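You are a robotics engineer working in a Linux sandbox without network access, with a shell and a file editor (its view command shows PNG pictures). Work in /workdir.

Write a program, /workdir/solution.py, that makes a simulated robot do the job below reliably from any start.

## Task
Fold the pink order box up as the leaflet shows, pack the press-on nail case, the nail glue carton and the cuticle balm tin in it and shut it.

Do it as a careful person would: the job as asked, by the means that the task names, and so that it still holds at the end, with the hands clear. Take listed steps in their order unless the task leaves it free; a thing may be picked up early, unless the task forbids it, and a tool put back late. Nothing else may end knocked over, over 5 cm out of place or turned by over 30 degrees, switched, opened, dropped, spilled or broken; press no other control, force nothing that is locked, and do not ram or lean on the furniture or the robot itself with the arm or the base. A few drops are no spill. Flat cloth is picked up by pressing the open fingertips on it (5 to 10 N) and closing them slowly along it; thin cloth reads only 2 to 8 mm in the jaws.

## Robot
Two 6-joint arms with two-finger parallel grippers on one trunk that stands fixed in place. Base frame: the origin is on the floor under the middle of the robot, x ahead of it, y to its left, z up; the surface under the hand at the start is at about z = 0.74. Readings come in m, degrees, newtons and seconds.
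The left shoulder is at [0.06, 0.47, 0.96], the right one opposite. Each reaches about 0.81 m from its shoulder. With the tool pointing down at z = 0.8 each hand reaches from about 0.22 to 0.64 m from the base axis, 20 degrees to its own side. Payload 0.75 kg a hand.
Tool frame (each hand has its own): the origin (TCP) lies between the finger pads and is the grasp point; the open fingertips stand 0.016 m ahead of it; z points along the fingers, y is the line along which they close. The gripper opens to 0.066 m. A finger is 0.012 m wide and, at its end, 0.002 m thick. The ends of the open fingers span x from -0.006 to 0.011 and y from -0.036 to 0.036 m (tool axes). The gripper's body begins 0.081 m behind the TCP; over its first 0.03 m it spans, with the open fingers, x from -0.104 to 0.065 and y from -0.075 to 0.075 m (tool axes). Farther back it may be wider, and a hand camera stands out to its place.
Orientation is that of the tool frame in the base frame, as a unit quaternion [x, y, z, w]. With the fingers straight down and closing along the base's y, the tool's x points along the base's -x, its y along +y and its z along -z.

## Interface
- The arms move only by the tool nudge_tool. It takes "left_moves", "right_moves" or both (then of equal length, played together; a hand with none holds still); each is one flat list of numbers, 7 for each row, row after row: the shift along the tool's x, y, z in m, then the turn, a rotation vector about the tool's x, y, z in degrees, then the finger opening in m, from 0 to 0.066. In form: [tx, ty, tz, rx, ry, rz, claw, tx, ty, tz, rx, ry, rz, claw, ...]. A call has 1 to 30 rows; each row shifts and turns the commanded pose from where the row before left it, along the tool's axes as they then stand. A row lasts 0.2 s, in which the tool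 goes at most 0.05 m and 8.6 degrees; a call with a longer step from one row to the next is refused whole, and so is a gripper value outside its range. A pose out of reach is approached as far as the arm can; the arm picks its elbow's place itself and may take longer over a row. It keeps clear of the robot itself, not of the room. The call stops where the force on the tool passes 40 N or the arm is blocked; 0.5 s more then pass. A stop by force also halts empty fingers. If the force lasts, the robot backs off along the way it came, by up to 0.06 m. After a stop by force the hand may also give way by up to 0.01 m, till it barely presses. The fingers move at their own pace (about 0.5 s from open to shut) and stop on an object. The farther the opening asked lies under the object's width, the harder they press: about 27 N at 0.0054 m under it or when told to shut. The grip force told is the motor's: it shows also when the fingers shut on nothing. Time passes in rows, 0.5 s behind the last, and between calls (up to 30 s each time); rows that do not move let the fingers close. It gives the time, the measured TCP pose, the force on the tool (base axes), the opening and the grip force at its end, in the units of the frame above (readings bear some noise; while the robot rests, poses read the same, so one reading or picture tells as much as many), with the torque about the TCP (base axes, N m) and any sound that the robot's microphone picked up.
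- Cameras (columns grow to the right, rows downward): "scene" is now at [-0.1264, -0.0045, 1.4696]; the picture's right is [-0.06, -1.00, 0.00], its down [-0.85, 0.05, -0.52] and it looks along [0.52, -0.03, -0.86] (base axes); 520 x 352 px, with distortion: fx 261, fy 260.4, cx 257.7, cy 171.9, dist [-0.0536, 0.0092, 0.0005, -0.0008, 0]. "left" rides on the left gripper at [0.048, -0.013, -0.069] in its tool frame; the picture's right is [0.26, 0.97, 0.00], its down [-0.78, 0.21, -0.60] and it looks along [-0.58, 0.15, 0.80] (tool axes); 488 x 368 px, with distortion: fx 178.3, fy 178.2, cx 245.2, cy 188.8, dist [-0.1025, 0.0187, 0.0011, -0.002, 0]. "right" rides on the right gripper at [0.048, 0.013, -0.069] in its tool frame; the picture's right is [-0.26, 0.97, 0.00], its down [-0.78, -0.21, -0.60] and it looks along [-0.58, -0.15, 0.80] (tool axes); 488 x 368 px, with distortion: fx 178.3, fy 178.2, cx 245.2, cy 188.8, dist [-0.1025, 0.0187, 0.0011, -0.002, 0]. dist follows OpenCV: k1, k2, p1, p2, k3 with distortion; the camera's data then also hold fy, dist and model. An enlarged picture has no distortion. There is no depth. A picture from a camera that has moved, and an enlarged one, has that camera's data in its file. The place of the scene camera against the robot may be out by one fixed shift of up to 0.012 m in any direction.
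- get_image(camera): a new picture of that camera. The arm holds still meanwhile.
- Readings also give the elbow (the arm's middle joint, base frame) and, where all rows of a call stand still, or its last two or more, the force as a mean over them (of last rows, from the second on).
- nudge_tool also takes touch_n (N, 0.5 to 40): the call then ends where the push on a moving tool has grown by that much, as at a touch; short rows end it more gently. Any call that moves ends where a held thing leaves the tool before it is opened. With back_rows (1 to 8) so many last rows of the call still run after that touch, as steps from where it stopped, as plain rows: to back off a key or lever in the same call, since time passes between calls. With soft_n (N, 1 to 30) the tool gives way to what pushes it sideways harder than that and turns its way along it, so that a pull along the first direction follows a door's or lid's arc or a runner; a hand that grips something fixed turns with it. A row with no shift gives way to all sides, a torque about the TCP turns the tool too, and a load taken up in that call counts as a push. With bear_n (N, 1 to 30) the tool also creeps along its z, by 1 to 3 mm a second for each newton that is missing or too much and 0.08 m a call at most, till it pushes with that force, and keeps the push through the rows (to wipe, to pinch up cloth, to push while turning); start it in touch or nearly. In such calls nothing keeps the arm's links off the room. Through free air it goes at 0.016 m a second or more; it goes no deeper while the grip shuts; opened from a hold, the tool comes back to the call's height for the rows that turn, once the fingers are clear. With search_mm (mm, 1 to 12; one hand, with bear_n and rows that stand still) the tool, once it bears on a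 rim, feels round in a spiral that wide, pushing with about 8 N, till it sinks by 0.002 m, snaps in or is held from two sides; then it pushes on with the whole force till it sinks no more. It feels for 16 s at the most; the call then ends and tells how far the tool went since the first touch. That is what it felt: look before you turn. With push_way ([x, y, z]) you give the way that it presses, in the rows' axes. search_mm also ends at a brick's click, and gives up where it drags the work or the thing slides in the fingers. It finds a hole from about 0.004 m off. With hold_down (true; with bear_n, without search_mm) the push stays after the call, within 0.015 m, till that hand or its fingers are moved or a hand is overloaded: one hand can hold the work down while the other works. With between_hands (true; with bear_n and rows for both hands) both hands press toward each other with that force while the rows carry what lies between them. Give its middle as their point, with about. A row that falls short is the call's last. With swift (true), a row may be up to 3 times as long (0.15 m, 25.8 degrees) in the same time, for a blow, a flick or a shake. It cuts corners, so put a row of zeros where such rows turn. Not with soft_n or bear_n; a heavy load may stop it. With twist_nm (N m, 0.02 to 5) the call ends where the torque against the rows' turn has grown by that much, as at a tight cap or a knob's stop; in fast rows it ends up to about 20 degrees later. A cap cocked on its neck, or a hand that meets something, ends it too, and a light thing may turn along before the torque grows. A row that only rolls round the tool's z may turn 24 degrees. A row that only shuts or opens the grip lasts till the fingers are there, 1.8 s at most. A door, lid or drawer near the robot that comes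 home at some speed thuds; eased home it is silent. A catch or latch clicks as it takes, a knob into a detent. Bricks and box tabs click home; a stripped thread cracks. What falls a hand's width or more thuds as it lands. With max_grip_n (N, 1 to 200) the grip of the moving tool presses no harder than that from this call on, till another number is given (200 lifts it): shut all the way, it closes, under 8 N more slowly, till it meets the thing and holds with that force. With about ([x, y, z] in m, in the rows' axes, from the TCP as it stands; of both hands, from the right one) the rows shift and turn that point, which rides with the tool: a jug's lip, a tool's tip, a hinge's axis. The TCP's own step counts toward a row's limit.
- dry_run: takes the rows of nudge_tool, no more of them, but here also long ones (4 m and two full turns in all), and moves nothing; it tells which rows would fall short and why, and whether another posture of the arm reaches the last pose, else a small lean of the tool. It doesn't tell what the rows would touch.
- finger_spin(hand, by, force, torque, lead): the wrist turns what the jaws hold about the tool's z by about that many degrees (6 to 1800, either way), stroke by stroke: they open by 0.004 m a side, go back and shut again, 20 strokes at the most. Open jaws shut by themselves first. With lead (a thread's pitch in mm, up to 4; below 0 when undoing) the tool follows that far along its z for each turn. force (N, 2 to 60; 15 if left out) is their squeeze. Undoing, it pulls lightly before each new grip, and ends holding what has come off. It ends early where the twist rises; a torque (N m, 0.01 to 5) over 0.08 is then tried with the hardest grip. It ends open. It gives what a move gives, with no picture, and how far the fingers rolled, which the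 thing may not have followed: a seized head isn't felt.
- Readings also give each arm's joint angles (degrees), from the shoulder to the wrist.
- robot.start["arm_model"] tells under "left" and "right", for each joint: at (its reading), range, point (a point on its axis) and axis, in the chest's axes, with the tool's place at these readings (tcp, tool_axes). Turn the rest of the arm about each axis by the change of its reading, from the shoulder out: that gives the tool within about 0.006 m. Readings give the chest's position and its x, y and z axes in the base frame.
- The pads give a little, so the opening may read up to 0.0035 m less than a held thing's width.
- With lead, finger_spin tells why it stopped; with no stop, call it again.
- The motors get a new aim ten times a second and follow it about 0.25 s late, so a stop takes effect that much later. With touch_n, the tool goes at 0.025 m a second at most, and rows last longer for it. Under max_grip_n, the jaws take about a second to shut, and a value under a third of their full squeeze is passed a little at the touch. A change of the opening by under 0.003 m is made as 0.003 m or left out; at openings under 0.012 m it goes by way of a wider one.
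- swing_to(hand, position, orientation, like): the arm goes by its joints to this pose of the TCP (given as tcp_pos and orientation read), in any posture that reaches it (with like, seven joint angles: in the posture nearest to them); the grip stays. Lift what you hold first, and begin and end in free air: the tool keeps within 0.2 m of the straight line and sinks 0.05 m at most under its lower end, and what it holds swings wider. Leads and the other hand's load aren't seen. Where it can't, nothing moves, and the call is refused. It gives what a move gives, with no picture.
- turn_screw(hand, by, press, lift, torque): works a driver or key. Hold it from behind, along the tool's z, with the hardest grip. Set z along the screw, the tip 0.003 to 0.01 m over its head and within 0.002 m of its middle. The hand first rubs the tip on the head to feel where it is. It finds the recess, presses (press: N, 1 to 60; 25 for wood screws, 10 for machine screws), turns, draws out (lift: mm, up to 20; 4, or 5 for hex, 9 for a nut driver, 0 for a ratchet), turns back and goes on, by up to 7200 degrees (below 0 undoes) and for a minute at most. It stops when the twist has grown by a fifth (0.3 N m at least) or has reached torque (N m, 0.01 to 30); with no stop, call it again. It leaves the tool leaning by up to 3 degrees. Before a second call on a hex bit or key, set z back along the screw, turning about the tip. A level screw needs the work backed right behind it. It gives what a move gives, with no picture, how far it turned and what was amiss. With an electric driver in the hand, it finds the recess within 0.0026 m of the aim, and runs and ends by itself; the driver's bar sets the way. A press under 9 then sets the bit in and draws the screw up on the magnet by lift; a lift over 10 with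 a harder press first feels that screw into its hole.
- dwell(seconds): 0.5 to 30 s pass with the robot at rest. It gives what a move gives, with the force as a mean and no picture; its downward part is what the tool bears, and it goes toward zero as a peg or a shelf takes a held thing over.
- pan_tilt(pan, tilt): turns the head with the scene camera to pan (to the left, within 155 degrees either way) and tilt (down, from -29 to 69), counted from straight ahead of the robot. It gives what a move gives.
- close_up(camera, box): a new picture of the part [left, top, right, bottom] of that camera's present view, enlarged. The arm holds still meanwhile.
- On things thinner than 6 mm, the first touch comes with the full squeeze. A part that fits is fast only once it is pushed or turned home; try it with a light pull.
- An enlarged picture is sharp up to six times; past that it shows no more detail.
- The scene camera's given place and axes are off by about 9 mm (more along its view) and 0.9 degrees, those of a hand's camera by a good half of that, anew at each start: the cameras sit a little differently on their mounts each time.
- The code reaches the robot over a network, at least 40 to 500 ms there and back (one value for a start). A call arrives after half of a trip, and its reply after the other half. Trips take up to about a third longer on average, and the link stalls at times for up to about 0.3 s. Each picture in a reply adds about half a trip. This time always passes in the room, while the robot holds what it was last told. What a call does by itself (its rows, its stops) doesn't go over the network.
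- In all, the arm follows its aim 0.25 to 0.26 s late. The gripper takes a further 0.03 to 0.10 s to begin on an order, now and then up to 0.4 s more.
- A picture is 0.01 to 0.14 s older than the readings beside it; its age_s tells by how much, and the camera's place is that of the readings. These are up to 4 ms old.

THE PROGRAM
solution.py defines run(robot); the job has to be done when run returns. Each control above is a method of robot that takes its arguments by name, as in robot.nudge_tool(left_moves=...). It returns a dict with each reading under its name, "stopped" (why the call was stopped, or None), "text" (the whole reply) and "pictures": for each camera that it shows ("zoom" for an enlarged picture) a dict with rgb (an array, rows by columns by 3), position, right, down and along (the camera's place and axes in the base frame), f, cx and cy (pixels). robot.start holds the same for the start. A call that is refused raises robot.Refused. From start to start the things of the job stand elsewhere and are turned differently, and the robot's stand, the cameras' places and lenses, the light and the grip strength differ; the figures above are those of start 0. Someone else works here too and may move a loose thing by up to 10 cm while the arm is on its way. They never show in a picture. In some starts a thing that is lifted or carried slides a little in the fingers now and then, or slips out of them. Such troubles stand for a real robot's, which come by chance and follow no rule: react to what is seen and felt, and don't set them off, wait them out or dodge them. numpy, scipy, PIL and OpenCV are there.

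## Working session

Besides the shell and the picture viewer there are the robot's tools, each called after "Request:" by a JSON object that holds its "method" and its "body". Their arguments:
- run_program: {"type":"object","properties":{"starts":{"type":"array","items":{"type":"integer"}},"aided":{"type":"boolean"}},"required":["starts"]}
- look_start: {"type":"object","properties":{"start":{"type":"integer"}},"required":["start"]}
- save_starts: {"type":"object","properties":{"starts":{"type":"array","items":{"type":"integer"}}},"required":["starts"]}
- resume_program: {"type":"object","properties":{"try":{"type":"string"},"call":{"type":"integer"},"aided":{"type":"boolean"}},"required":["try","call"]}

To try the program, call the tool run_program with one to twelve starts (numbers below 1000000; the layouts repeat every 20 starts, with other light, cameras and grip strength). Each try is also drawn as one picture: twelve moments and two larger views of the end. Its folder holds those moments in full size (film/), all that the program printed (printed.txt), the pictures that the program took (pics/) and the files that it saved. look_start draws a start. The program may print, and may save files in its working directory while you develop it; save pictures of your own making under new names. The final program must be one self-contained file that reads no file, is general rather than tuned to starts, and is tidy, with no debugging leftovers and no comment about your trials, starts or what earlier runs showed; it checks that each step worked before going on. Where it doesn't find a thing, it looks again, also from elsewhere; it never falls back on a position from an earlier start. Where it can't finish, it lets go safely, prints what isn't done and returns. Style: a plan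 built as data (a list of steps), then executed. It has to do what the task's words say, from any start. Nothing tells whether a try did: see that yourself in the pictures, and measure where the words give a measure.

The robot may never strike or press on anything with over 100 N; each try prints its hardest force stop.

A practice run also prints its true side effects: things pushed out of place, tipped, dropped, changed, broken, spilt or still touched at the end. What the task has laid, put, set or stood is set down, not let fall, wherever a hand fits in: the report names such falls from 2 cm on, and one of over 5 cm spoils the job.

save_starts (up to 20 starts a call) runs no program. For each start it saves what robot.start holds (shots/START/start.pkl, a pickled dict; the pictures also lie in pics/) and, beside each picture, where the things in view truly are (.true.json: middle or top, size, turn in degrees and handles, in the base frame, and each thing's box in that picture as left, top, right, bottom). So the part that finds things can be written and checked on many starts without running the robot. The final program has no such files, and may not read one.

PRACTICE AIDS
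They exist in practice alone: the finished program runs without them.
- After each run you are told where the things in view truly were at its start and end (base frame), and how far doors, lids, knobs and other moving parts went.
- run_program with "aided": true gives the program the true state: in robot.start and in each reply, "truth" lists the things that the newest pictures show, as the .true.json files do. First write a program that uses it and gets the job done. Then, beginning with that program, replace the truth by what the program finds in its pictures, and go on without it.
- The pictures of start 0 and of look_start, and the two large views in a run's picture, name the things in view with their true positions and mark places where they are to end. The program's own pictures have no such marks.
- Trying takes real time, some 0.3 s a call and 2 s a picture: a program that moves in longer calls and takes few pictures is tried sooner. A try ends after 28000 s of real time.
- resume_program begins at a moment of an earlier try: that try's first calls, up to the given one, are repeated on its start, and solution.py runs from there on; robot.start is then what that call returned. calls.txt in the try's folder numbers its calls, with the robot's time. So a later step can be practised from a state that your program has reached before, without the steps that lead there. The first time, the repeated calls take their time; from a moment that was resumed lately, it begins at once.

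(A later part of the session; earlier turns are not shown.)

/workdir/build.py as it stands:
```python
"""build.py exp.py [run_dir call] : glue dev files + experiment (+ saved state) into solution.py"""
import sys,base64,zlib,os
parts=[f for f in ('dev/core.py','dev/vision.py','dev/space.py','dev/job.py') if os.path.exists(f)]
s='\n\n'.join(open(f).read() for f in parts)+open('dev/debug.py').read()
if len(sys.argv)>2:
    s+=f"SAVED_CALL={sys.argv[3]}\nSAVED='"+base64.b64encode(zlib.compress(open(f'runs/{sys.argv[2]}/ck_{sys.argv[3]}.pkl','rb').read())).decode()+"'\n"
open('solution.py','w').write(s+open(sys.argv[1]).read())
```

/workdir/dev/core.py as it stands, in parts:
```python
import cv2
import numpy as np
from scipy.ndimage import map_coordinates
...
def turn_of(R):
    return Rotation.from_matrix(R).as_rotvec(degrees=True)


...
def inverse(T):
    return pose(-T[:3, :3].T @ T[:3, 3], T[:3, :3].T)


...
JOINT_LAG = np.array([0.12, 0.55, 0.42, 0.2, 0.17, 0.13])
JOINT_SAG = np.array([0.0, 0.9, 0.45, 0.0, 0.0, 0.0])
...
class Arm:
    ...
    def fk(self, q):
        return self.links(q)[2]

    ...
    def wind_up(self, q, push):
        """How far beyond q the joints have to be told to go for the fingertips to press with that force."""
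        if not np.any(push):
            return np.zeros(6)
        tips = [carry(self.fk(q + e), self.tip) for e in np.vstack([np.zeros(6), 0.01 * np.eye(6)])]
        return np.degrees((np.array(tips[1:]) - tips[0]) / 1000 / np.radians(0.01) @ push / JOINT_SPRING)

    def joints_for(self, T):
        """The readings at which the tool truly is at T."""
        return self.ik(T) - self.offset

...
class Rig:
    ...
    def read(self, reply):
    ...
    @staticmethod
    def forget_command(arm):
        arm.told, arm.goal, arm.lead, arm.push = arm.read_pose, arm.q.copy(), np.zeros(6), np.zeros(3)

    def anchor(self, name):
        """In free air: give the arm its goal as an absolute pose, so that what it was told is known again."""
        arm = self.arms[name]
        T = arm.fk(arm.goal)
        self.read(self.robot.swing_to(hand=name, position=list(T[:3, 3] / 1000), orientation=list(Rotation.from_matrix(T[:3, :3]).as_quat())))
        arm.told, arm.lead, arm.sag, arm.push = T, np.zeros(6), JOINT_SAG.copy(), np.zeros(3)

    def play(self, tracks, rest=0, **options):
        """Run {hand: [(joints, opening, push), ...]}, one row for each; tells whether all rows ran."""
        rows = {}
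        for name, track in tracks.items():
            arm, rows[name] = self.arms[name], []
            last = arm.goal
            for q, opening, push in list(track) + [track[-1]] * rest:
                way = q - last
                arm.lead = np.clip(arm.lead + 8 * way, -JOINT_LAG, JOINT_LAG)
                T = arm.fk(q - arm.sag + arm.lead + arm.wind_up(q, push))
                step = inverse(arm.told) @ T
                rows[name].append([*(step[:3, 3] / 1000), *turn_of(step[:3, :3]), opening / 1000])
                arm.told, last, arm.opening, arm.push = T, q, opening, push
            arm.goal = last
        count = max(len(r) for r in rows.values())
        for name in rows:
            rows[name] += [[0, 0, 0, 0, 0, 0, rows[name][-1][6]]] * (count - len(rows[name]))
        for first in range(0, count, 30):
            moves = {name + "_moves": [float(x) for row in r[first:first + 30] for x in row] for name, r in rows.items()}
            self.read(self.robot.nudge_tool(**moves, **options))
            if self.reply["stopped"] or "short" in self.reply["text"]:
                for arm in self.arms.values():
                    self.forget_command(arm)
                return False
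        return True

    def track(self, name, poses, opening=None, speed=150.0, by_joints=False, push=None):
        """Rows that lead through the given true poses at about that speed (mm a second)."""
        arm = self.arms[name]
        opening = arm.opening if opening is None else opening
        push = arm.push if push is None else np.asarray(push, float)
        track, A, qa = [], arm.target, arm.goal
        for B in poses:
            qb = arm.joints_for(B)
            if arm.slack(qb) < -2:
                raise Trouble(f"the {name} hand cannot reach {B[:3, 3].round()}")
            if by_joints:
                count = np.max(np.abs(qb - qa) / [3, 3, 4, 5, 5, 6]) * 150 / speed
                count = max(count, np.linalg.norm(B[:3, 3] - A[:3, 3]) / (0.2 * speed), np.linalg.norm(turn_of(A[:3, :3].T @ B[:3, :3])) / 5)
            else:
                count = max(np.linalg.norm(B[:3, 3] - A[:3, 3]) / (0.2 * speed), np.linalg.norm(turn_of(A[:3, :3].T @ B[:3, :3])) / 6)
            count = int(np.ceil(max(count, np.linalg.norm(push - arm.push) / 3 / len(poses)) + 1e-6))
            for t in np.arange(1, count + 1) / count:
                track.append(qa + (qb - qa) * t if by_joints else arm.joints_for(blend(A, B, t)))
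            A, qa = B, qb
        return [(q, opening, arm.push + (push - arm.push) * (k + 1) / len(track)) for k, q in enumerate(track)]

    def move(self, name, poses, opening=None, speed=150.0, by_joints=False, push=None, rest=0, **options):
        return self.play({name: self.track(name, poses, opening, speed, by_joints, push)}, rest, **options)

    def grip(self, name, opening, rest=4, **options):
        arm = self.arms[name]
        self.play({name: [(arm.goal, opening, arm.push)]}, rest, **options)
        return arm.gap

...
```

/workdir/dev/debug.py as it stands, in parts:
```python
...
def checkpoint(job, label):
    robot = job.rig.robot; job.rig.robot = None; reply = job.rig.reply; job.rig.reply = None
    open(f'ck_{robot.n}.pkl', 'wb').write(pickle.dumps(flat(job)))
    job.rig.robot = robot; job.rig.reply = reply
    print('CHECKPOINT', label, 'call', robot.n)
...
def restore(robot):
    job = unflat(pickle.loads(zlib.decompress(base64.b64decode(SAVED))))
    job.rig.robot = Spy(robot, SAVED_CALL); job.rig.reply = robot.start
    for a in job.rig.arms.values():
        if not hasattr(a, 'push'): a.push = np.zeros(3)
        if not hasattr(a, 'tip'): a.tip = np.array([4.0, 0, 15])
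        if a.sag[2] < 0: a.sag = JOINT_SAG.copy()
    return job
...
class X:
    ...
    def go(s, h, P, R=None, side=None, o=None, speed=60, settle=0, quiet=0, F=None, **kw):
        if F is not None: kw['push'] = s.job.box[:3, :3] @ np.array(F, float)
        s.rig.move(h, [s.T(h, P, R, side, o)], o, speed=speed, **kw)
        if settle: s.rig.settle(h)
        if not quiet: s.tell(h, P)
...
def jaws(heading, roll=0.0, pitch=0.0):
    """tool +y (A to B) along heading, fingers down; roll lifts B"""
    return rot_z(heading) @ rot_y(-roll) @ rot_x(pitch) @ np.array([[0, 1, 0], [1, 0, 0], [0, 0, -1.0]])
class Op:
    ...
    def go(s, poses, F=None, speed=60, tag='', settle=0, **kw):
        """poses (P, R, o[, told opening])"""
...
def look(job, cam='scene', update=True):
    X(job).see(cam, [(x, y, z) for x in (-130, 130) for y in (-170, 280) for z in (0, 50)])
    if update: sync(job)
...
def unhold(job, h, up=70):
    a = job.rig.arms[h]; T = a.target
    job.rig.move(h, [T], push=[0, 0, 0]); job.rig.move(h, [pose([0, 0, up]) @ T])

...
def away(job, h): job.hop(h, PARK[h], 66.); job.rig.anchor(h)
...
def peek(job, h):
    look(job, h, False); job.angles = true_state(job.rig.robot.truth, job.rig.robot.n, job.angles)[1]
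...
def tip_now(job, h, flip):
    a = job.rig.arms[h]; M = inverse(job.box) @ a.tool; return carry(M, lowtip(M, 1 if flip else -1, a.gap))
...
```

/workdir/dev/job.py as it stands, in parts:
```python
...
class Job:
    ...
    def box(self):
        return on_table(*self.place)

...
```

```bash
cd /workdir && python3 - <<'EOF'
s=open('dev/core.py').read()
a=s.index('    def play(self'); b=s.index('    def track(self')
new='''    def send(self, tracks, **options):
        """One call with a row for each (joints, opening, push); a step that is too long is taken in parts."""
        poses = {name: [self.arms[name].told] + [self.arms[name].command(*row) for row in track] for name, track in tracks.items()}
        moves = {name: [] for name in tracks}
        for k in range(len(next(iter(tracks.values())))):
            for name, track in tracks.items():
                step = inverse(poses[name][k]) @ poses[name][k + 1]
                moves[name] += [*(step[:3, 3] / 1000), *turn_of(step[:3, :3]), track[k][1] / 1000]
        self.read(self.robot.nudge_tool(**{name + "_moves": [float(x) for x in rows] for name, rows in moves.items()}, **options))
        return self.reply["stopped"] or ("short" in self.reply["text"] and "out of reach")

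    def play(self, tracks, rest=0, **options):
        """Run {hand: [(joints, opening, push), ...]}, one row for each; tells whether all rows ran."""
        count = max(len(track) for track in tracks.values()) + rest
        tracks = {name: list(track) + [track[-1]] * (count - len(track)) for name, track in tracks.items()}
        first = stops = 0
        while first < count:
            why = self.send({name: track[first:first + 30] for name, track in tracks.items()}, **options)
            if not why:
                first += 30
                continue
            stops += 1
            if "left the tool" not in why or stops > 5:
                for arm in self.arms.values():
                    self.forget_command(arm)
                return False
            first += int(re.search(r"row (\\d+)", why + " row 1").group(1)) - 1
            rejoin = {}
            for name, arm in self.arms.items():
                q, opening, push = tracks[name][first] if name in tracks else (arm.goal, arm.opening, arm.push)
                self.forget_command(arm, sunk=push[2] > -10)
                rejoin[name] = [(arm.q + (q - arm.q) * t, opening, push * t) for t in (1 / 3, 2 / 3, 1)]
            self.send(rejoin, **options)
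            first += 1
        return True

'''
s=s[:a]+new+s[b:]
s=s.replace('''    def forget_command(arm):
        arm.told, arm.goal, arm.lead, arm.push = arm.read_pose, arm.q.copy(), np.zeros(6), np.zeros(3)''','''    def forget_command(arm, sunk=False):
        arm.told, arm.goal, arm.lead, arm.push = arm.fk(arm.q - 0.7 * sunk * JOINT_SAG * [0, 1, 0.2, 0, 0, 0]), arm.q.copy(), np.zeros(6), np.zeros(3)''')
s=s.replace('''    def joints_for(self, T):''','''    def command(self, q, opening, push):
        """The pose to tell the arm next, so that it comes to q and presses with that force."""
        self.lead = np.clip(self.lead + 8 * (q - self.goal), -JOINT_LAG, JOINT_LAG)
        self.goal, self.opening, self.push = q, opening, push
        self.told = self.fk(q - self.sag + self.lead + self.wind_up(q, push))
        return self.told

    def joints_for(self, T):''')
s=s.replace('import cv2\n','import re\n\nimport cv2\n')
open('dev/core.py','w').write(s)
EOF
cat > e.py <<'EOF'
def run(robot):
    job=restore(robot); h='left'; p,f=-8,1; rig=job.rig
    def W(rows): return [(np.array([0,r[0],r[1]]),jaws(90,r[2],p),r[3],np.array([0,*(r[4:] or (0,0))],float)) for r in rows]
    a=rig.arms['right']; rig.move('right',[a.target],push=job.box[:3,:3]@[0,0,-15])
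    rig.grip(h,44)
    go(job,h,f,W([(-70,22,0,44),(-70,11,0,44)]),tag='low',settle=1); print(tip_now(job,h,f)); peek(job,h)
    go(job,h,f,W([(-68.5,11,0,o) for o in (38,32,26,20,14,9,0)]),tag='sq',speed=30,rest=3); print(tip_now(job,h,f)); peek(job,h)
    go(job,h,f,W([(-63,11,0,0,0,-10)]),tag='down',speed=30,rest=3); print(tip_now(job,h,f)); peek(job,h)
    go(job,h,f,W([(-63,10,0,0,0,-20)]),tag='down',speed=30,rest=3); print(tip_now(job,h,f)); peek(job,h)
    if job.angles['top']<85:
        go(job,h,f,W([(-63,10,-r,0,0,-15) for r in (3,6,9)]),tag='roll',speed=30,rest=3); peek(job,h)
    go(job,h,f,W([(-63,10,0,0,0,0)]),tag='down',speed=30,rest=3); print(tip_now(job,h,f)); peek(job,h)
    rig.grip(h,30); peek(job,h)
    checkpoint(job,'pinched')
EOF
python3 build.py e.py 040_start5 414
```

```text
(no output)
```

Request:
{"method": "resume_program", "body": {"try": "040_start5", "call": 414, "aided": true}}

```text
start 5: the program crashed; ended at 974 s after 16 calls; force stops 0; side effects: order box is still touched; order box front is still touched; order box roll is still touched; order box inner is still touched; picture: runs/042_start5/film.png
truly, at the start (base frame, m): pink order box middle [0.327, -0.139, 0.741], turned -146.0 degrees; press-on nail case middle [0.509, -0.004, 0.756], turned -132.0 degrees; pink order box inside top [0.328, -0.14, 0.743], turned -146.0 degrees; nail glue carton middle [0.45, 0.05, 0.756], turned -132.0 degrees; cuticle balm tin middle [0.394, 0.1, 0.756], turned -132.0 degrees; pink order box left front ear middle [0.362, -0.003, 0.741], turned to -0.0 degrees (shut 90.0, open 0.0); order board middle [0.45, 0.05, 0.744], turned -132.0 degrees; pink order box back wall middle [0.378, -0.214, 0.741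], turned to -0.0 degrees (shut 90.0, open 0.0); pink order box right side middle [0.24, -0.198, 0.741], turned to -0.0 degrees (shut 90.0, open 0.0); pink order box front wall middle [0.276, -0.064, 0.741], turned to -0.0 degrees (shut 90.0, open 0.0); pink order box inner wall middle [0.246, -0.02, 0.741], turned to 0.0 degrees (shut 90.0, open 0.0); pink order box left side middle [0.414, -0.08, 0.741], turned to -0.0 degrees (shut 90.0, open 0.0); pink order box wall top middle [0.261, -0.042, 0.741], turned to -0.0 degrees (shut 90.0, open 0.0); pink order box right back ear middle [0.29, -0.272, 0.741], turned to 0.0 degrees (shut 90.0, open 0.0); pink order box right front ear middle [0.188, -0.121, 0.741], turned to -0.0 degrees (shut 90.0, open 0.0); pink order box left back ear middle [0.464, -0.154, 0.741], turned to 0.0 degrees (shut 90.0, open 0.0)
truly, at the end (base frame, m): pink order box middle [0.315, -0.1, 0.741], turned -158.0 degrees; press-on nail case middle [0.509, -0.004, 0.756], turned -132.0 degrees; pink order box inside top [0.316, -0.101, 0.743], turned -158.0 degrees; nail glue carton middle [0.45, 0.05, 0.756], turned -132.0 degrees; cuticle balm tin middle [0.394, 0.1, 0.756], turned -132.0 degrees; pink order box front wall middle [0.288, -0.034, 0.765], turned to 79.0 degrees (shut 90.0, open 0.0); pink order box inner wall middle [0.295, -0.049, 0.785], turned to 116.8 degrees (shut 90.0, open 0.0); pink order box wall top middle [0.287, -0.029, 0.791], turned to 8.5 degrees (shut 90.0, open 0.0); pink order box back wall middle [0.35, -0.183, 0.741], turned to 0.0 degrees (shut 90.0, open 0.0); pink order box right back ear middle [0.289, -0.179, 0.765], turned to 89.9 degrees (shut 90.0, open 0.0); pink order box left front ear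 middle [0.34, -0.021, 0.765], turned to 88.9 degrees (shut 90.0, open 0.0); pink order box left back ear middle [0.39, -0.137, 0.765], turned to 90.2 degrees (shut 90.0, open 0.0); pink order box right side middle [0.24, -0.13, 0.765], turned to 90.4 degrees (shut 90.0, open 0.0); pink order box left side middle [0.391, -0.069, 0.765], turned to 89.7 degrees (shut 90.0, open 0.0); pink order box lid middle [0.382, -0.262, 0.741], turned to -0.0 degrees (shut 90.0, open 0.0); pink order box right lid wing middle [0.295, -0.3, 0.742], turned to 0.1 degrees (shut 90.0, open 0.0)
truly, parts that move: pink order box left front ear turns from 90 (shut) to 0 (open) degrees: -0 at the start, -0 to 88.9 on the way, 88.9 at the end; pink order box back wall turns from 90 (shut) to 0 (open) degrees: -0 at the start, -0 to -0 on the way, 0 at the end; pink order box right side turns from 90 (shut) to 0 (open) degrees: -0 at the start, -0 to 90.4 on the way, 90.4 at the end; pink order box front wall turns from 90 (shut) to 0 (open) degrees: -0 at the start, -0 to 90.5 on the way, 79 at the end; pink order box inner wall turns from 90 (shut) to 0 (open) degrees: 0 at the start, 0 to 116.8 on the way, 116.8 at the end; pink order box left side turns from 90 (shut) to 0 (open) degrees: -0 at the start, -0 to 90.3 on the way, 89.7 at the end; pink order box wall top turns from 90 (shut) to 0 (open) degrees: -0 at the start, -0 to 95.2 on the way, 8.5 at the end; pink order box right back ear turns from 90 (shut) to 0 (open) degrees: 0 at the start, 0 to 89.9 on the way, 89.9 at the end
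   # 418 ['stopped in row 1 (left hand): the held thing left the tool; the commanded pose is now the measured one']
  low err [ 0.4 -1.5 -3.8] rot [-0.5 -0.1 -0.1] F [-1. -1. -0.] gap 44.4
[  0.44 -71.82   7.41]
   SEE 424 left box [0.322, -0.111, 0.741] -156.0 tilt 0; front wall 78.4; inner wall 44.9; wall top 71.3; right back ear 89.9; left back ear 90.2; right side 90.4; left side 88.6
  sq err [ 1.7  1.2 -4.6] rot [ 0.3 -0.5 -0.4] F [-1. 24. -2.] gap 37.7
[  1.72 -86.08   6.27]
   SEE 426 left box [0.316, -0.1, 0.741] -158.0 tilt 0; front wall 75.6; inner wall 96.6; wall top 26.7
  down err [ 1.3 -4.9 -5. ] rot [-1.  -0.2 -0.4] F [  2. -11.  10.] gap 36.3
[  1.25 -86.34   6.32]
   SEE 428 left box [0.315, -0.099, 0.741] -158.0 tilt 0; front wall 76.7; inner wall 106.6; wall top 17.4; left side 89.2
  down err [ 1.5 -3.5 -6.1] rot [-0.9 -0.1 -0.2] F [-0.  1. 19.] gap 34.5
[  1.45 -83.96   4.16]
   SEE 430 left box [0.315, -0.1, 0.741] -158.0 tilt 0; front wall 79.0; inner wall 116.8; wall top 8.5
Traceback (most recent call last):
  File "solution.py", line 1086, in run
    go(job,h,f,W([(-63,10,-r,0,0,-15) for r in (3,6,9)]),tag='roll',speed=30,rest=3); peek(job,h)
    ~~^^^^^^^^^^^^^^^^^^^^^^^^^^^^^^^^^^^^^^^^^^^^^^^^^^^^^^^^^^^^^^^^^^^^^^^^^^^^^^
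  File "solution.py", line 1009, in go
    return run_poses(job, h, [(tip_pose(*p[:3], flip), *p[2:]) for p in poses], **kw)
  File "solution.py", line 946, in run_poses
    t = rig.track(h, [job.box @ p[0]], None, speed, push=B @ np.array(p[2], float) if len(p) > 2 else None)
  File "solution.py", line 236, in track
    raise Trouble(f"the {name} hand cannot reach {B[:3, 3].round()}")
<run_path>.Trouble: the left hand cannot reach [289. -56. 765.]
```

```bash
cd /workdir && cat > e.py <<'EOF'
def run(robot):
    job=restore(robot); h='left'; p,f=-8,1; rig=job.rig
    def W(rows): return [(np.array([0,r[0],r[1]]),jaws(90,r[2],p),r[3],np.array([0,*(r[4:] or (0,0))],float)) for r in rows]
    roll=[(-68.1,z,r,o,f,g) for z,r,o,f,g in ((39,36,47,8,-1),(29,30,47,8,-4),(26,19,45,7,-5),(24,8,42,5,-5),(20,2,36,3,-4),(14.5,0,28,2,-3),(11.5,0,19,0,-2),(10.5,0,9,0,0),(10.5,0,0,0,0))]
    go(job,h,f,W(roll[:1]),rest=2)
    go(job,h,f,W(roll[1:6]),tag='r',speed=30,rest=1); print(tip_now(job,h,f)); peek(job,h)
    go(job,h,f,W(roll[6:]),tag='r',speed=30,rest=4); print(tip_now(job,h,f)); peek(job,h)
    checkpoint(job,'squeezed')
    if rig.arms[h].gap>12: return
    go(job,h,f,W([(-63.2,10,0,0,0,-10)]),tag='down',speed=30,rest=3); print(tip_now(job,h,f)); peek(job,h)
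    go(job,h,f,W([(-63.2,9,0,0,0,-18)]),tag='down',speed=30,rest=3); print(tip_now(job,h,f)); peek(job,h)
    go(job,h,f,W([(-63.2,10,0,0,0,0)]),tag='down',speed=30,rest=3); print(tip_now(job,h,f)); peek(job,h)
    rig.grip(h,20); peek(job,h)
    checkpoint(job,'pinched')
EOF
python3 build.py e.py 040_start5 400
```

```text
(no output)
```

Request:
{"method": "resume_program", "body": {"try": "040_start5", "call": 400, "aided": true}}

```text
start 5: the program ran to its end; ended at 947 s after 6 calls; force stops 0; side effects: order box is still touched; order box front is still touched; order box inner is still touched; picture: runs/043_start5/film.png
truly, at the start (base frame, m): pink order box middle [0.327, -0.139, 0.741], turned -146.0 degrees; press-on nail case middle [0.509, -0.004, 0.756], turned -132.0 degrees; pink order box inside top [0.328, -0.14, 0.743], turned -146.0 degrees; nail glue carton middle [0.45, 0.05, 0.756], turned -132.0 degrees; cuticle balm tin middle [0.394, 0.1, 0.756], turned -132.0 degrees; pink order box left front ear middle [0.362, -0.003, 0.741], turned to -0.0 degrees (shut 90.0, open 0.0); order board middle [0.45, 0.05, 0.744], turned -132.0 degrees; pink order box back wall middle [0.378, -0.214, 0.741], turned to -0.0 degrees (shut 90.0, open 0.0); pink order box right side middle [0.24, -0.198, 0.741], turned to -0.0 degrees (shut 90.0, open 0.0); pink order box front wall middle [0.276, -0.064, 0.741], turned to -0.0 degrees (shut 90.0, open 0.0); pink order box inner wall middle [0.246, -0.02, 0.741], turned to 0.0 degrees (shut 90.0, open 0.0); pink order box left side middle [0.414, -0.08, 0.741], turned to -0.0 degrees (shut 90.0, open 0.0); pink order box wall top middle [0.261, -0.042, 0.741], turned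 to -0.0 degrees (shut 90.0, open 0.0); pink order box right back ear middle [0.29, -0.272, 0.741], turned to 0.0 degrees (shut 90.0, open 0.0); pink order box right front ear middle [0.188, -0.121, 0.741], turned to -0.0 degrees (shut 90.0, open 0.0); pink order box left back ear middle [0.464, -0.154, 0.741], turned to 0.0 degrees (shut 90.0, open 0.0)
truly, at the end (base frame, m): pink order box middle [0.32, -0.108, 0.741], turned -157.0 degrees; press-on nail case middle [0.509, -0.004, 0.756], turned -132.0 degrees; pink order box inside top [0.32, -0.11, 0.743], turned -157.0 degrees; nail glue carton middle [0.45, 0.05, 0.756], turned -132.0 degrees; cuticle balm tin middle [0.394, 0.1, 0.756], turned -132.0 degrees; pink order box inner wall middle [0.298, -0.058, 0.767], turned to 82.3 degrees (shut 90.0, open 0.0); pink order box front wall middle [0.293, -0.047, 0.765], turned to 88.6 degrees (shut 90.0, open 0.0); pink order box wall top middle [0.294, -0.049, 0.789], turned to 83.1 degrees (shut 90.0, open 0.0); pink order box back wall middle [0.355, -0.191, 0.742], turned to 0.0 degrees (shut 90.0, open 0.0); pink order box right back ear middle [0.294, -0.188, 0.765], turned to 89.9 degrees (shut 90.0, open 0.0); pink order box left back ear middle [0.395, -0.144, 0.765], turned to 90.2 degrees (shut 90.0, open 0.0); pink order box right side middle [0.245, -0.14, 0.765], turned to 90.3 degrees (shut 90.0, open 0.0); pink order box left side middle [0.394, -0.076, 0.765], turned to 90.2 degrees (shut 90.0, open 0.0); pink order box lid middle [0.389, -0.269, 0.742], turned to -0.0 degrees (shut 90.0, open 0.0); pink order box right lid wing middle [0.303, -0.309, 0.742], turned to 0.1 degrees (shut 90.0, open 0.0); pink order box left lid wing middle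 [0.477, -0.234, 0.742], turned to 0.1 degrees (shut 90.0, open 0.0)
truly, parts that move: pink order box left front ear turns from 90 (shut) to 0 (open) degrees: -0 at the start, -13.4 to 150.5 on the way, 89.5 at the end; pink order box back wall turns from 90 (shut) to 0 (open) degrees: -0 at the start, -0.4 to 0.2 on the way, 0 at the end; pink order box right side turns from 90 (shut) to 0 (open) degrees: -0 at the start, -0 to 92.6 on the way, 90.3 at the end; pink order box front wall turns from 90 (shut) to 0 (open) degrees: -0 at the start, -1.2 to 90.9 on the way, 88.6 at the end; pink order box inner wall turns from 90 (shut) to 0 (open) degrees: 0 at the start, 0 to 82.3 on the way, 82.3 at the end; pink order box left side turns from 90 (shut) to 0 (open) degrees: -0 at the start, -0 to 90.3 on the way, 90.2 at the end; pink order box wall top turns from 90 (shut) to 0 (open) degrees: -0 at the start, -0.2 to 97.5 on the way, 83.1 at the end; pink order box right back ear turns from 90 (shut) to 0 (open) degrees: 0 at the start, -33.7 to 153.6 on the way, 89.9 at the end
   # 402 ['stopped in row 11 (left hand): the held thing left the tool; the commanded pose is now the measured one']
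  r err [-1.6  2.   1.9] rot [0.5 0.  0.3] F [ -0. -11.  -0.] gap 27.8
[ -1.51 -65.83  16.26]
   SEE 404 left box [0.322, -0.111, 0.741] -157.0 tilt 0; inner wall 53.2; front wall 89.5; wall top 96.8; right front ear 89.6; left front ear 89.6; right back ear 89.9; left back ear 90.2; right side 90.3; left side 90.3
  r err [-1.1  6.7  7. ] rot [ 1.8 -0.2 -0.1] F [ 0. 13. -1.] gap 17.0
[ -1.07 -69.43  17.24]
   SEE 406 left box [0.32, -0.108, 0.741] -157.0 tilt 0; inner wall 82.1; front wall 88.6; wall top 83.2
CHECKPOINT squeezed call 406
```

```bash
cd /workdir && cat > e.py <<'EOF'
def run(robot):
    job=restore(robot); h='left'; p,f=-8,1; rig=job.rig
    def W(rows): return [(np.array([0,r[0],r[1]]),jaws(90,r[2],p),r[3],np.array([0,*(r[4:] or (0,0))],float)) for r in rows]
    def st(): print('    tip',tip_now(job,h,f)); peek(job,h)
    go(job,h,f,W([(-70,11,0,24,2,-3)]),rest=4,tag='open'); st()
    go(job,h,f,W([(-70,11,0,0,0,0)]),rest=5,tag='shut'); st()
    if rig.arms[h].gap>12:
        go(job,h,f,W([(-70,8,0,24,2,-3)]),rest=4,tag='open'); st()
        go(job,h,f,W([(-70,8,0,0,0,0)]),rest=5,tag='shut'); st()
    checkpoint(job,'shut')
    go(job,h,f,W([(-64,10,0,0,0,-10)]),tag='down',speed=30,rest=3); st()
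    go(job,h,f,W([(-64,9,0,0,0,-18)]),tag='down',speed=30,rest=3); st()
    go(job,h,f,W([(-64,10,0,0,0,0)]),tag='down',speed=30,rest=3); st()
    rig.grip(h,16); peek(job,h)
    checkpoint(job,'pinched')
EOF
python3 build.py e.py 043_start5 406
```

```text
(no output)
```

Request:
{"method": "resume_program", "body": {"try": "043_start5", "call": 406, "aided": true}}

```text
start 5: the program ran to its end; ended at 961 s after 12 calls; force stops 1, the hardest at 40 N; side effects: order box is still touched; order box front is still touched; picture: runs/044_start5/film.png
truly, at the start (base frame, m): pink order box middle [0.327, -0.139, 0.741], turned -146.0 degrees; press-on nail case middle [0.509, -0.004, 0.756], turned -132.0 degrees; pink order box inside top [0.328, -0.14, 0.743], turned -146.0 degrees; nail glue carton middle [0.45, 0.05, 0.756], turned -132.0 degrees; cuticle balm tin middle [0.394, 0.1, 0.756], turned -132.0 degrees; pink order box left front ear middle [0.362, -0.003, 0.741], turned to -0.0 degrees (shut 90.0, open 0.0); order board middle [0.45, 0.05, 0.744], turned -132.0 degrees; pink order box back wall middle [0.378, -0.214, 0.741], turned to -0.0 degrees (shut 90.0, open 0.0); pink order box right side middle [0.24, -0.198, 0.741], turned to -0.0 degrees (shut 90.0, open 0.0); pink order box front wall middle [0.276, -0.064, 0.741], turned to -0.0 degrees (shut 90.0, open 0.0); pink order box inner wall middle [0.246, -0.02, 0.741], turned to 0.0 degrees (shut 90.0, open 0.0); pink order box left side middle [0.414, -0.08, 0.741], turned to -0.0 degrees (shut 90.0, open 0.0); pink order box wall top middle [0.261, -0.042, 0.741], turned to -0.0 degrees (shut 90.0, open 0.0); pink order box right back ear middle [0.29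, -0.272, 0.741], turned to 0.0 degrees (shut 90.0, open 0.0); pink order box right front ear middle [0.188, -0.121, 0.741], turned to -0.0 degrees (shut 90.0, open 0.0); pink order box left back ear middle [0.464, -0.154, 0.741], turned to 0.0 degrees (shut 90.0, open 0.0)
truly, at the end (base frame, m): pink order box middle [0.321, -0.11, 0.741], turned -157.0 degrees; press-on nail case middle [0.509, -0.004, 0.756], turned -132.0 degrees; pink order box inside top [0.321, -0.111, 0.743], turned -157.0 degrees; nail glue carton middle [0.45, 0.05, 0.756], turned -132.0 degrees; cuticle balm tin middle [0.394, 0.1, 0.756], turned -132.0 degrees; pink order box inner wall middle [0.297, -0.055, 0.767], turned to 101.1 degrees (shut 90.0, open 0.0); pink order box front wall middle [0.294, -0.048, 0.765], turned to 89.5 degrees (shut 90.0, open 0.0); pink order box wall top middle [0.296, -0.051, 0.789], turned to 77.8 degrees (shut 90.0, open 0.0); pink order box back wall middle [0.356, -0.193, 0.742], turned to 0.0 degrees (shut 90.0, open 0.0); pink order box right back ear middle [0.295, -0.189, 0.765], turned to 89.9 degrees (shut 90.0, open 0.0); pink order box left front ear middle [0.344, -0.03, 0.766], turned to 89.6 degrees (shut 90.0, open 0.0); pink order box left back ear middle [0.396, -0.146, 0.766], turned to 90.2 degrees (shut 90.0, open 0.0); pink order box right side middle [0.246, -0.142, 0.765], turned to 90.3 degrees (shut 90.0, open 0.0); pink order box left side middle [0.396, -0.077, 0.765], turned to 88.6 degrees (shut 90.0, open 0.0); pink order box lid middle [0.39, -0.271, 0.742], turned to -0.0 degrees (shut 90.0, open 0.0); pink order box right lid wing middle [0.304, -0.311, 0.742], turned to 0.1 degrees (shut 90.0, open 0.0)
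truly, parts that move: pink order box left front ear turns from 90 (shut) to 0 (open) degrees: -0 at the start, -0 to 98.9 on the way, 89.6 at the end; pink order box back wall turns from 90 (shut) to 0 (open) degrees: -0 at the start, -0 to -0 on the way, 0 at the end; pink order box right side turns from 90 (shut) to 0 (open) degrees: -0 at the start, -0 to 90.3 on the way, 90.3 at the end; pink order box front wall turns from 90 (shut) to 0 (open) degrees: -0 at the start, -0 to 90.9 on the way, 89.5 at the end; pink order box inner wall turns from 90 (shut) to 0 (open) degrees: 0 at the start, 0 to 105.6 on the way, 101.1 at the end; pink order box left side turns from 90 (shut) to 0 (open) degrees: -0 at the start, -0 to 90.3 on the way, 88.6 at the end; pink order box wall top turns from 90 (shut) to 0 (open) degrees: -0 at the start, -0 to 97.5 on the way, 77.8 at the end; pink order box right back ear turns from 90 (shut) to 0 (open) degrees: 0 at the start, 0 to 89.9 on the way, 89.9 at the end
  open err [-1.   1.4  6.2] rot [0.4 0.  0.1] F [  0. -22.   8.] gap 25.5
    tip [ -1.01 -69.24  17.07]
   SEE 408 left box [0.32, -0.108, 0.741] -157.0 tilt 0; inner wall 68.9; front wall 90.5; wall top 84.5; left front ear 90.0; right back ear 89.9; left back ear 90.2; right side 90.3; left side 90.1
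  shut err [-0.5  5.5  6.8] rot [ 1.5 -0.2  0. ] F [-1. 15. -0.] gap 11.7
    tip [ -0.45 -69.98  17.65]
   SEE 410 left box [0.319, -0.108, 0.741] -157.0 tilt 0; inner wall 104.7; front wall 89.5; wall top 70.1; left side 88.9
CHECKPOINT shut call 410
  down err [-0.7 -1.3  7.4] rot [-0.3 -0.1  0.6] F [  1. -22.  21.] gap 8.3
    tip [ -0.65 -69.51  17.38]
   SEE 412 left inner wall 105.6; front wall 90.5; wall top 74.6
   # 413 ['stopped in row 6 (left hand): the force on the tool passed its limit at 40 N (the readings are from after the stop); the commanded pose is now the measured one']
  down err [0. 0. 0.] rot [0. 0. 0.] F [-1.  9.  3.] gap 8.3
    tip [ -0.51 -69.75  17.4 ]
   SEE 414 left inner wall 104.9; wall top 75.5
  down err [-1.1  0.3  7.4] rot [ 0.2 -0.1  0.6] F [ -0. -11.   4.] gap 8.3
    tip [ -1.   -67.75  17.42]
   SEE 416 left box [0.32, -0.109, 0.741] -157.0 tilt 0; front wall 89.9
   SEE 418 left box [0.321, -0.11, 0.741] -157.0 tilt 0; inner wall 101.2; wall top 77.8
CHECKPOINT pinched call 418
```

```bash
cd /workdir && cat > e.py <<'EOF'
def run(robot):
    job=restore(robot); h='left'; p,f=-8,1; rig=job.rig
    def W(rows): return [(np.array([0,r[0],r[1]]),jaws(90,r[2],p),r[3],np.array([0,*(r[4:] or (0,0))],float)) for r in rows]
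    def st(): print('    tip',tip_now(job,h,f)); peek(job,h)
    go(job,h,f,W([(-76,17,0,26,0,0)]),rest=4,tag='open'); st()
    if job.angles['inner']+job.angles['top']<170: return
    go(job,h,f,W([(-76,70,0,26,0,0)]),tag='up'); rig.grip(h,0); rig.anchor(h)
    go(job,h,f,W([(-63.8,58,0,0,0,0)]),settle=1); st()
    for F in (5,10,15,20):
        go(job,h,f,W([(-63.8,50,0,0,0,-F)]),tag='down',speed=30,rest=3); print(rig.reply['text'][-300:] if F==15 else '', rig.reply.keys() if F==15 else ''); st()
    go(job,h,f,W([(-63.8,50,0,0,0,0),(-63.8,90,0,0,0,0)])); st()
    unhold(job,'right'); away(job,'left'); away(job,'right'); look(job)
    checkpoint(job,'locked')
EOF
python3 build.py e.py 044_start5 418
```

```text
(no output)
```

Request:
{"method": "resume_program", "body": {"try": "044_start5", "call": 418, "aided": true}}

```text
start 5: the program ran to its end; ended at 1003 s after 29 calls; force stops 1, the hardest at 40 N; side effects: none; picture: runs/045_start5/film.png
truly, at the start (base frame, m): pink order box middle [0.327, -0.139, 0.741], turned -146.0 degrees; press-on nail case middle [0.509, -0.004, 0.756], turned -132.0 degrees; pink order box inside top [0.328, -0.14, 0.743], turned -146.0 degrees; nail glue carton middle [0.45, 0.05, 0.756], turned -132.0 degrees; cuticle balm tin middle [0.394, 0.1, 0.756], turned -132.0 degrees; pink order box left front ear middle [0.362, -0.003, 0.741], turned to -0.0 degrees (shut 90.0, open 0.0); order board middle [0.45, 0.05, 0.744], turned -132.0 degrees; pink order box back wall middle [0.378, -0.214, 0.741], turned to -0.0 degrees (shut 90.0, open 0.0); pink order box right side middle [0.24, -0.198, 0.741], turned to -0.0 degrees (shut 90.0, open 0.0); pink order box front wall middle [0.276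, -0.064, 0.741], turned to -0.0 degrees (shut 90.0, open 0.0); pink order box inner wall middle [0.246, -0.02, 0.741], turned to 0.0 degrees (shut 90.0, open 0.0); pink order box left side middle [0.414, -0.08, 0.741], turned to -0.0 degrees (shut 90.0, open 0.0); pink order box wall top middle [0.261, -0.042, 0.741], turned to -0.0 degrees (shut 90.0, open 0.0); pink order box right back ear middle [0.29, -0.272, 0.741], turned to 0.0 degrees (shut 90.0, open 0.0); pink order box right front ear middle [0.188, -0.121, 0.741], turned to -0.0 degrees (shut 90.0, open 0.0); pink order box left back ear middle [0.464, -0.154, 0.741], turned to 0.0 degrees (shut 90.0, open 0.0)
truly, at the end (base frame, m): pink order box middle [0.321, -0.109, 0.742], turned -157.0 degrees; press-on nail case middle [0.509, -0.004, 0.756], turned -132.0 degrees; pink order box inside top [0.321, -0.111, 0.743], turned -157.0 degrees; nail glue carton middle [0.45, 0.05, 0.756], turned -132.0 degrees; cuticle balm tin middle [0.394, 0.1, 0.756], turned -132.0 degrees; pink order box right lid wing middle [0.304, -0.31, 0.742], turned to 0.1 degrees (shut 90.0, open 0.0); pink order box lid flap middle [0.421, -0.344, 0.742], turned to 0.0 degrees (shut 90.0, open 0.0); pink order box lid middle [0.39, -0.27, 0.742], turned to -0.0 degrees (shut 90.0, open 0.0); pink order box right back ear middle [0.295, -0.189, 0.765], turned to 89.9 degrees (shut 90.0, open 0.0); pink order box back wall middle [0.356, -0.192, 0.742], turned to 0.0 degrees (shut 90.0, open 0.0); pink order box right side middle [0.246, -0.141, 0.765], turned to 90.3 degrees (shut 90.0, open 0.0); pink order box left lid wing middle [0.478, -0.236, 0.742], turned to 0.1 degrees (shut 90.0, open 0.0); pink order box left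 back ear middle [0.396, -0.145, 0.765], turned to 90.2 degrees (shut 90.0, open 0.0); order box leaflet middle [0.637, -0.428, 0.873], turned -132.0 degrees; pink order box wall top middle [0.296, -0.051, 0.789], turned to 81.5 degrees (shut 90.0, open 0.0); pink order box left side middle [0.396, -0.077, 0.765], turned to 88.8 degrees (shut 90.0, open 0.0)
truly, parts that move: pink order box left front ear turns from 90 (shut) to 0 (open) degrees: -0 at the start, -0 to -0 on the way, -0 at the end; pink order box back wall turns from 90 (shut) to 0 (open) degrees: -0 at the start, -0 to -0 on the way, 0 at the end; pink order box right side turns from 90 (shut) to 0 (open) degrees: -0 at the start, -0 to 90.3 on the way, 90.3 at the end; pink order box front wall turns from 90 (shut) to 0 (open) degrees: -0 at the start, -0 to 90.5 on the way, 89.4 at the end; pink order box inner wall turns from 90 (shut) to 0 (open) degrees: 0 at the start, 0 to 105.6 on the way, 97.5 at the end; pink order box left side turns from 90 (shut) to 0 (open) degrees: -0 at the start, -0 to 90.2 on the way, 88.8 at the end; pink order box wall top turns from 90 (shut) to 0 (open) degrees: -0 at the start, -0 to 84.5 on the way, 81.5 at the end; pink order box right back ear turns from 90 (shut) to 0 (open) degrees: 0 at the start, 0 to 89.9 on the way, 89.9 at the end
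  open err [0.3 3.3 4.9] rot [ 0.9  0.3 -0.3] F [-1.  0. -5.] gap 26.2
    tip [  0.17 -72.51  21.68]
   SEE 420 left box [0.321, -0.109, 0.741] -157.0 tilt 0; inner wall 100.9; wall top 78.1; front wall 89.5; right back ear 89.9; left back ear 90.2; right side 90.3; left side 88.6
  up err [0.7 2.9 4.3] rot [ 0.9  0.2 -0.5] F [-0.  1. -4.] gap 26.2
    tip [  0.68 -61.17  59.83]
   SEE 429 left inner wall 99.7; wall top 79.3
   # 430 ['heard: click, click']
  down err [-0.2 -0.5  1.1] rot [-0.1 -0.  -0. ] F [0. 3. 8.] gap 0.0
 
    tip [ -0.15 -64.28  51.15]
   SEE 431 left inner wall 98.2; wall top 80.8
  down err [-0.3 -0.5  1.1] rot [ 0.1 -0.3 -0.1] F [  1. -10.  12.] gap 0.0
 
    tip [ -0.21 -64.26  51.08]
   SEE 433 left 
  down err [-0.4 -0.1  1. ] rot [ 0.3 -0.3 -0.1] F [-0. 10. 19.] gap 0.0
109.4, 54.5, 45.5, -162.6]
right_elbow: [0.2471, -0.344, 1.167]
left joints allow a turn about the tool's z of: [260.0, -80.0]
chest position: [-0.0001, -0.0, 0.96]
chest axes: [[1.0, 0.0, 0.0002], [0.0, 1.0, 0.0], [-0.0002, 0.0, 1.0]]
head pan, tilt: [0.1, 56.0]
stops so far: 1, the hardest at 40 N dict_keys(['stopped', 'text', 'time_s', 'left_tcp_pos', 'left_orientation', 'left_force', 'left_mean force', 'left_moment', 'left_opening', 'left_grasp_force', 'left_joint angles', 'left_elbow', 'right_tcp_pos', 'right_orientation', 'right_force', 'right_mean force', 'right_moment', 'right_opening', 'right_grasp_force', 'right_joint angles', 'right_elbow', "left joints allow a turn about the tool's z of", 'chest position', 'chest axes', 'head pan, tilt', 'stops so far', 'truth', 'pictures'])
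    tip [ -0.29 -63.85  50.97]
   SEE 435 left 
  down err [-0.4 -0.5  1. ] rot [ 0.1 -0.3  0. ] F [ 1. -9. 22.] gap 0.0
 
    tip [ -0.34 -64.32  50.97]
   SEE 437 left box [0.321, -0.109, 0.742] -157.0 tilt 0; inner wall 97.6; wall top 81.4
    tip [ -0.88 -64.52  87.28]
   SEE 439 left box [0.321, -0.109, 0.741] -157.0 tilt 0
   SEE 447 scene box [0.321, -0.109, 0.742] -157.0 tilt 0
   moved [-5.4 -2.2] 1.2 now [ 314.4 -108.6 -157.1]
CHECKPOINT locked call 447
```

```bash
cd /workdir
cat tops.py; python3 tops.py 0 1 2 3 4 5 6 7 8 9 10 11
```

```text
import sys,pickle,json
exec(open('dev/core.py').read()); exec(open('dev/vision.py').read())
ims=[]
for s in map(int,sys.argv[1:]):
    d=pickle.load(open(f'shots/{s}/start.pkl','rb')); p=Picture(d['pictures']['scene'])
    k=3.0; xs=np.arange(950,50,-k); ys=np.arange(600,-900,-k)
    v=p.top_view(xs,ys,743).astype(np.uint8).copy()
    P=lambda x,y:(int((600-y)/k),int((950-x)/k))
    for sy,c in ((470,(0,0,255)),(-470,(255,0,0))):
        for r in (597,700): cv2.circle(v,P(60,sy),int(r/k),c,1)
    cv2.line(v,P(190,500),P(190,-750),(255,255,0),1)
    t=json.load(open(f'shots/{s}/pics/000_scene.true.json'))['things']
    for o in t:
        if o['name']=='pink order box':
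            B=on_table(o['centre'][0]*1000,o['centre'][1]*1000,o['yaw'])
            for pn in PANELS.values():
                c=carry(B,[(x,y,0) for x,y in pn[3]]); cv2.polylines(v,[np.array([P(*q[:2]) for q in c])],True,(160,0,160),1)
            cv2.putText(v,f"{s} {o['centre'][:2]} {o['yaw']}",(3,14),0,0.45,(255,255,0),1)
    ims.append(v)
while len(ims)%3: ims.append(ims[0]*0)
cv2.imwrite('v/a.png',np.vstack([np.hstack(ims[i:i+3]) for i in range(0,len(ims),3)])[...,::-1])
```

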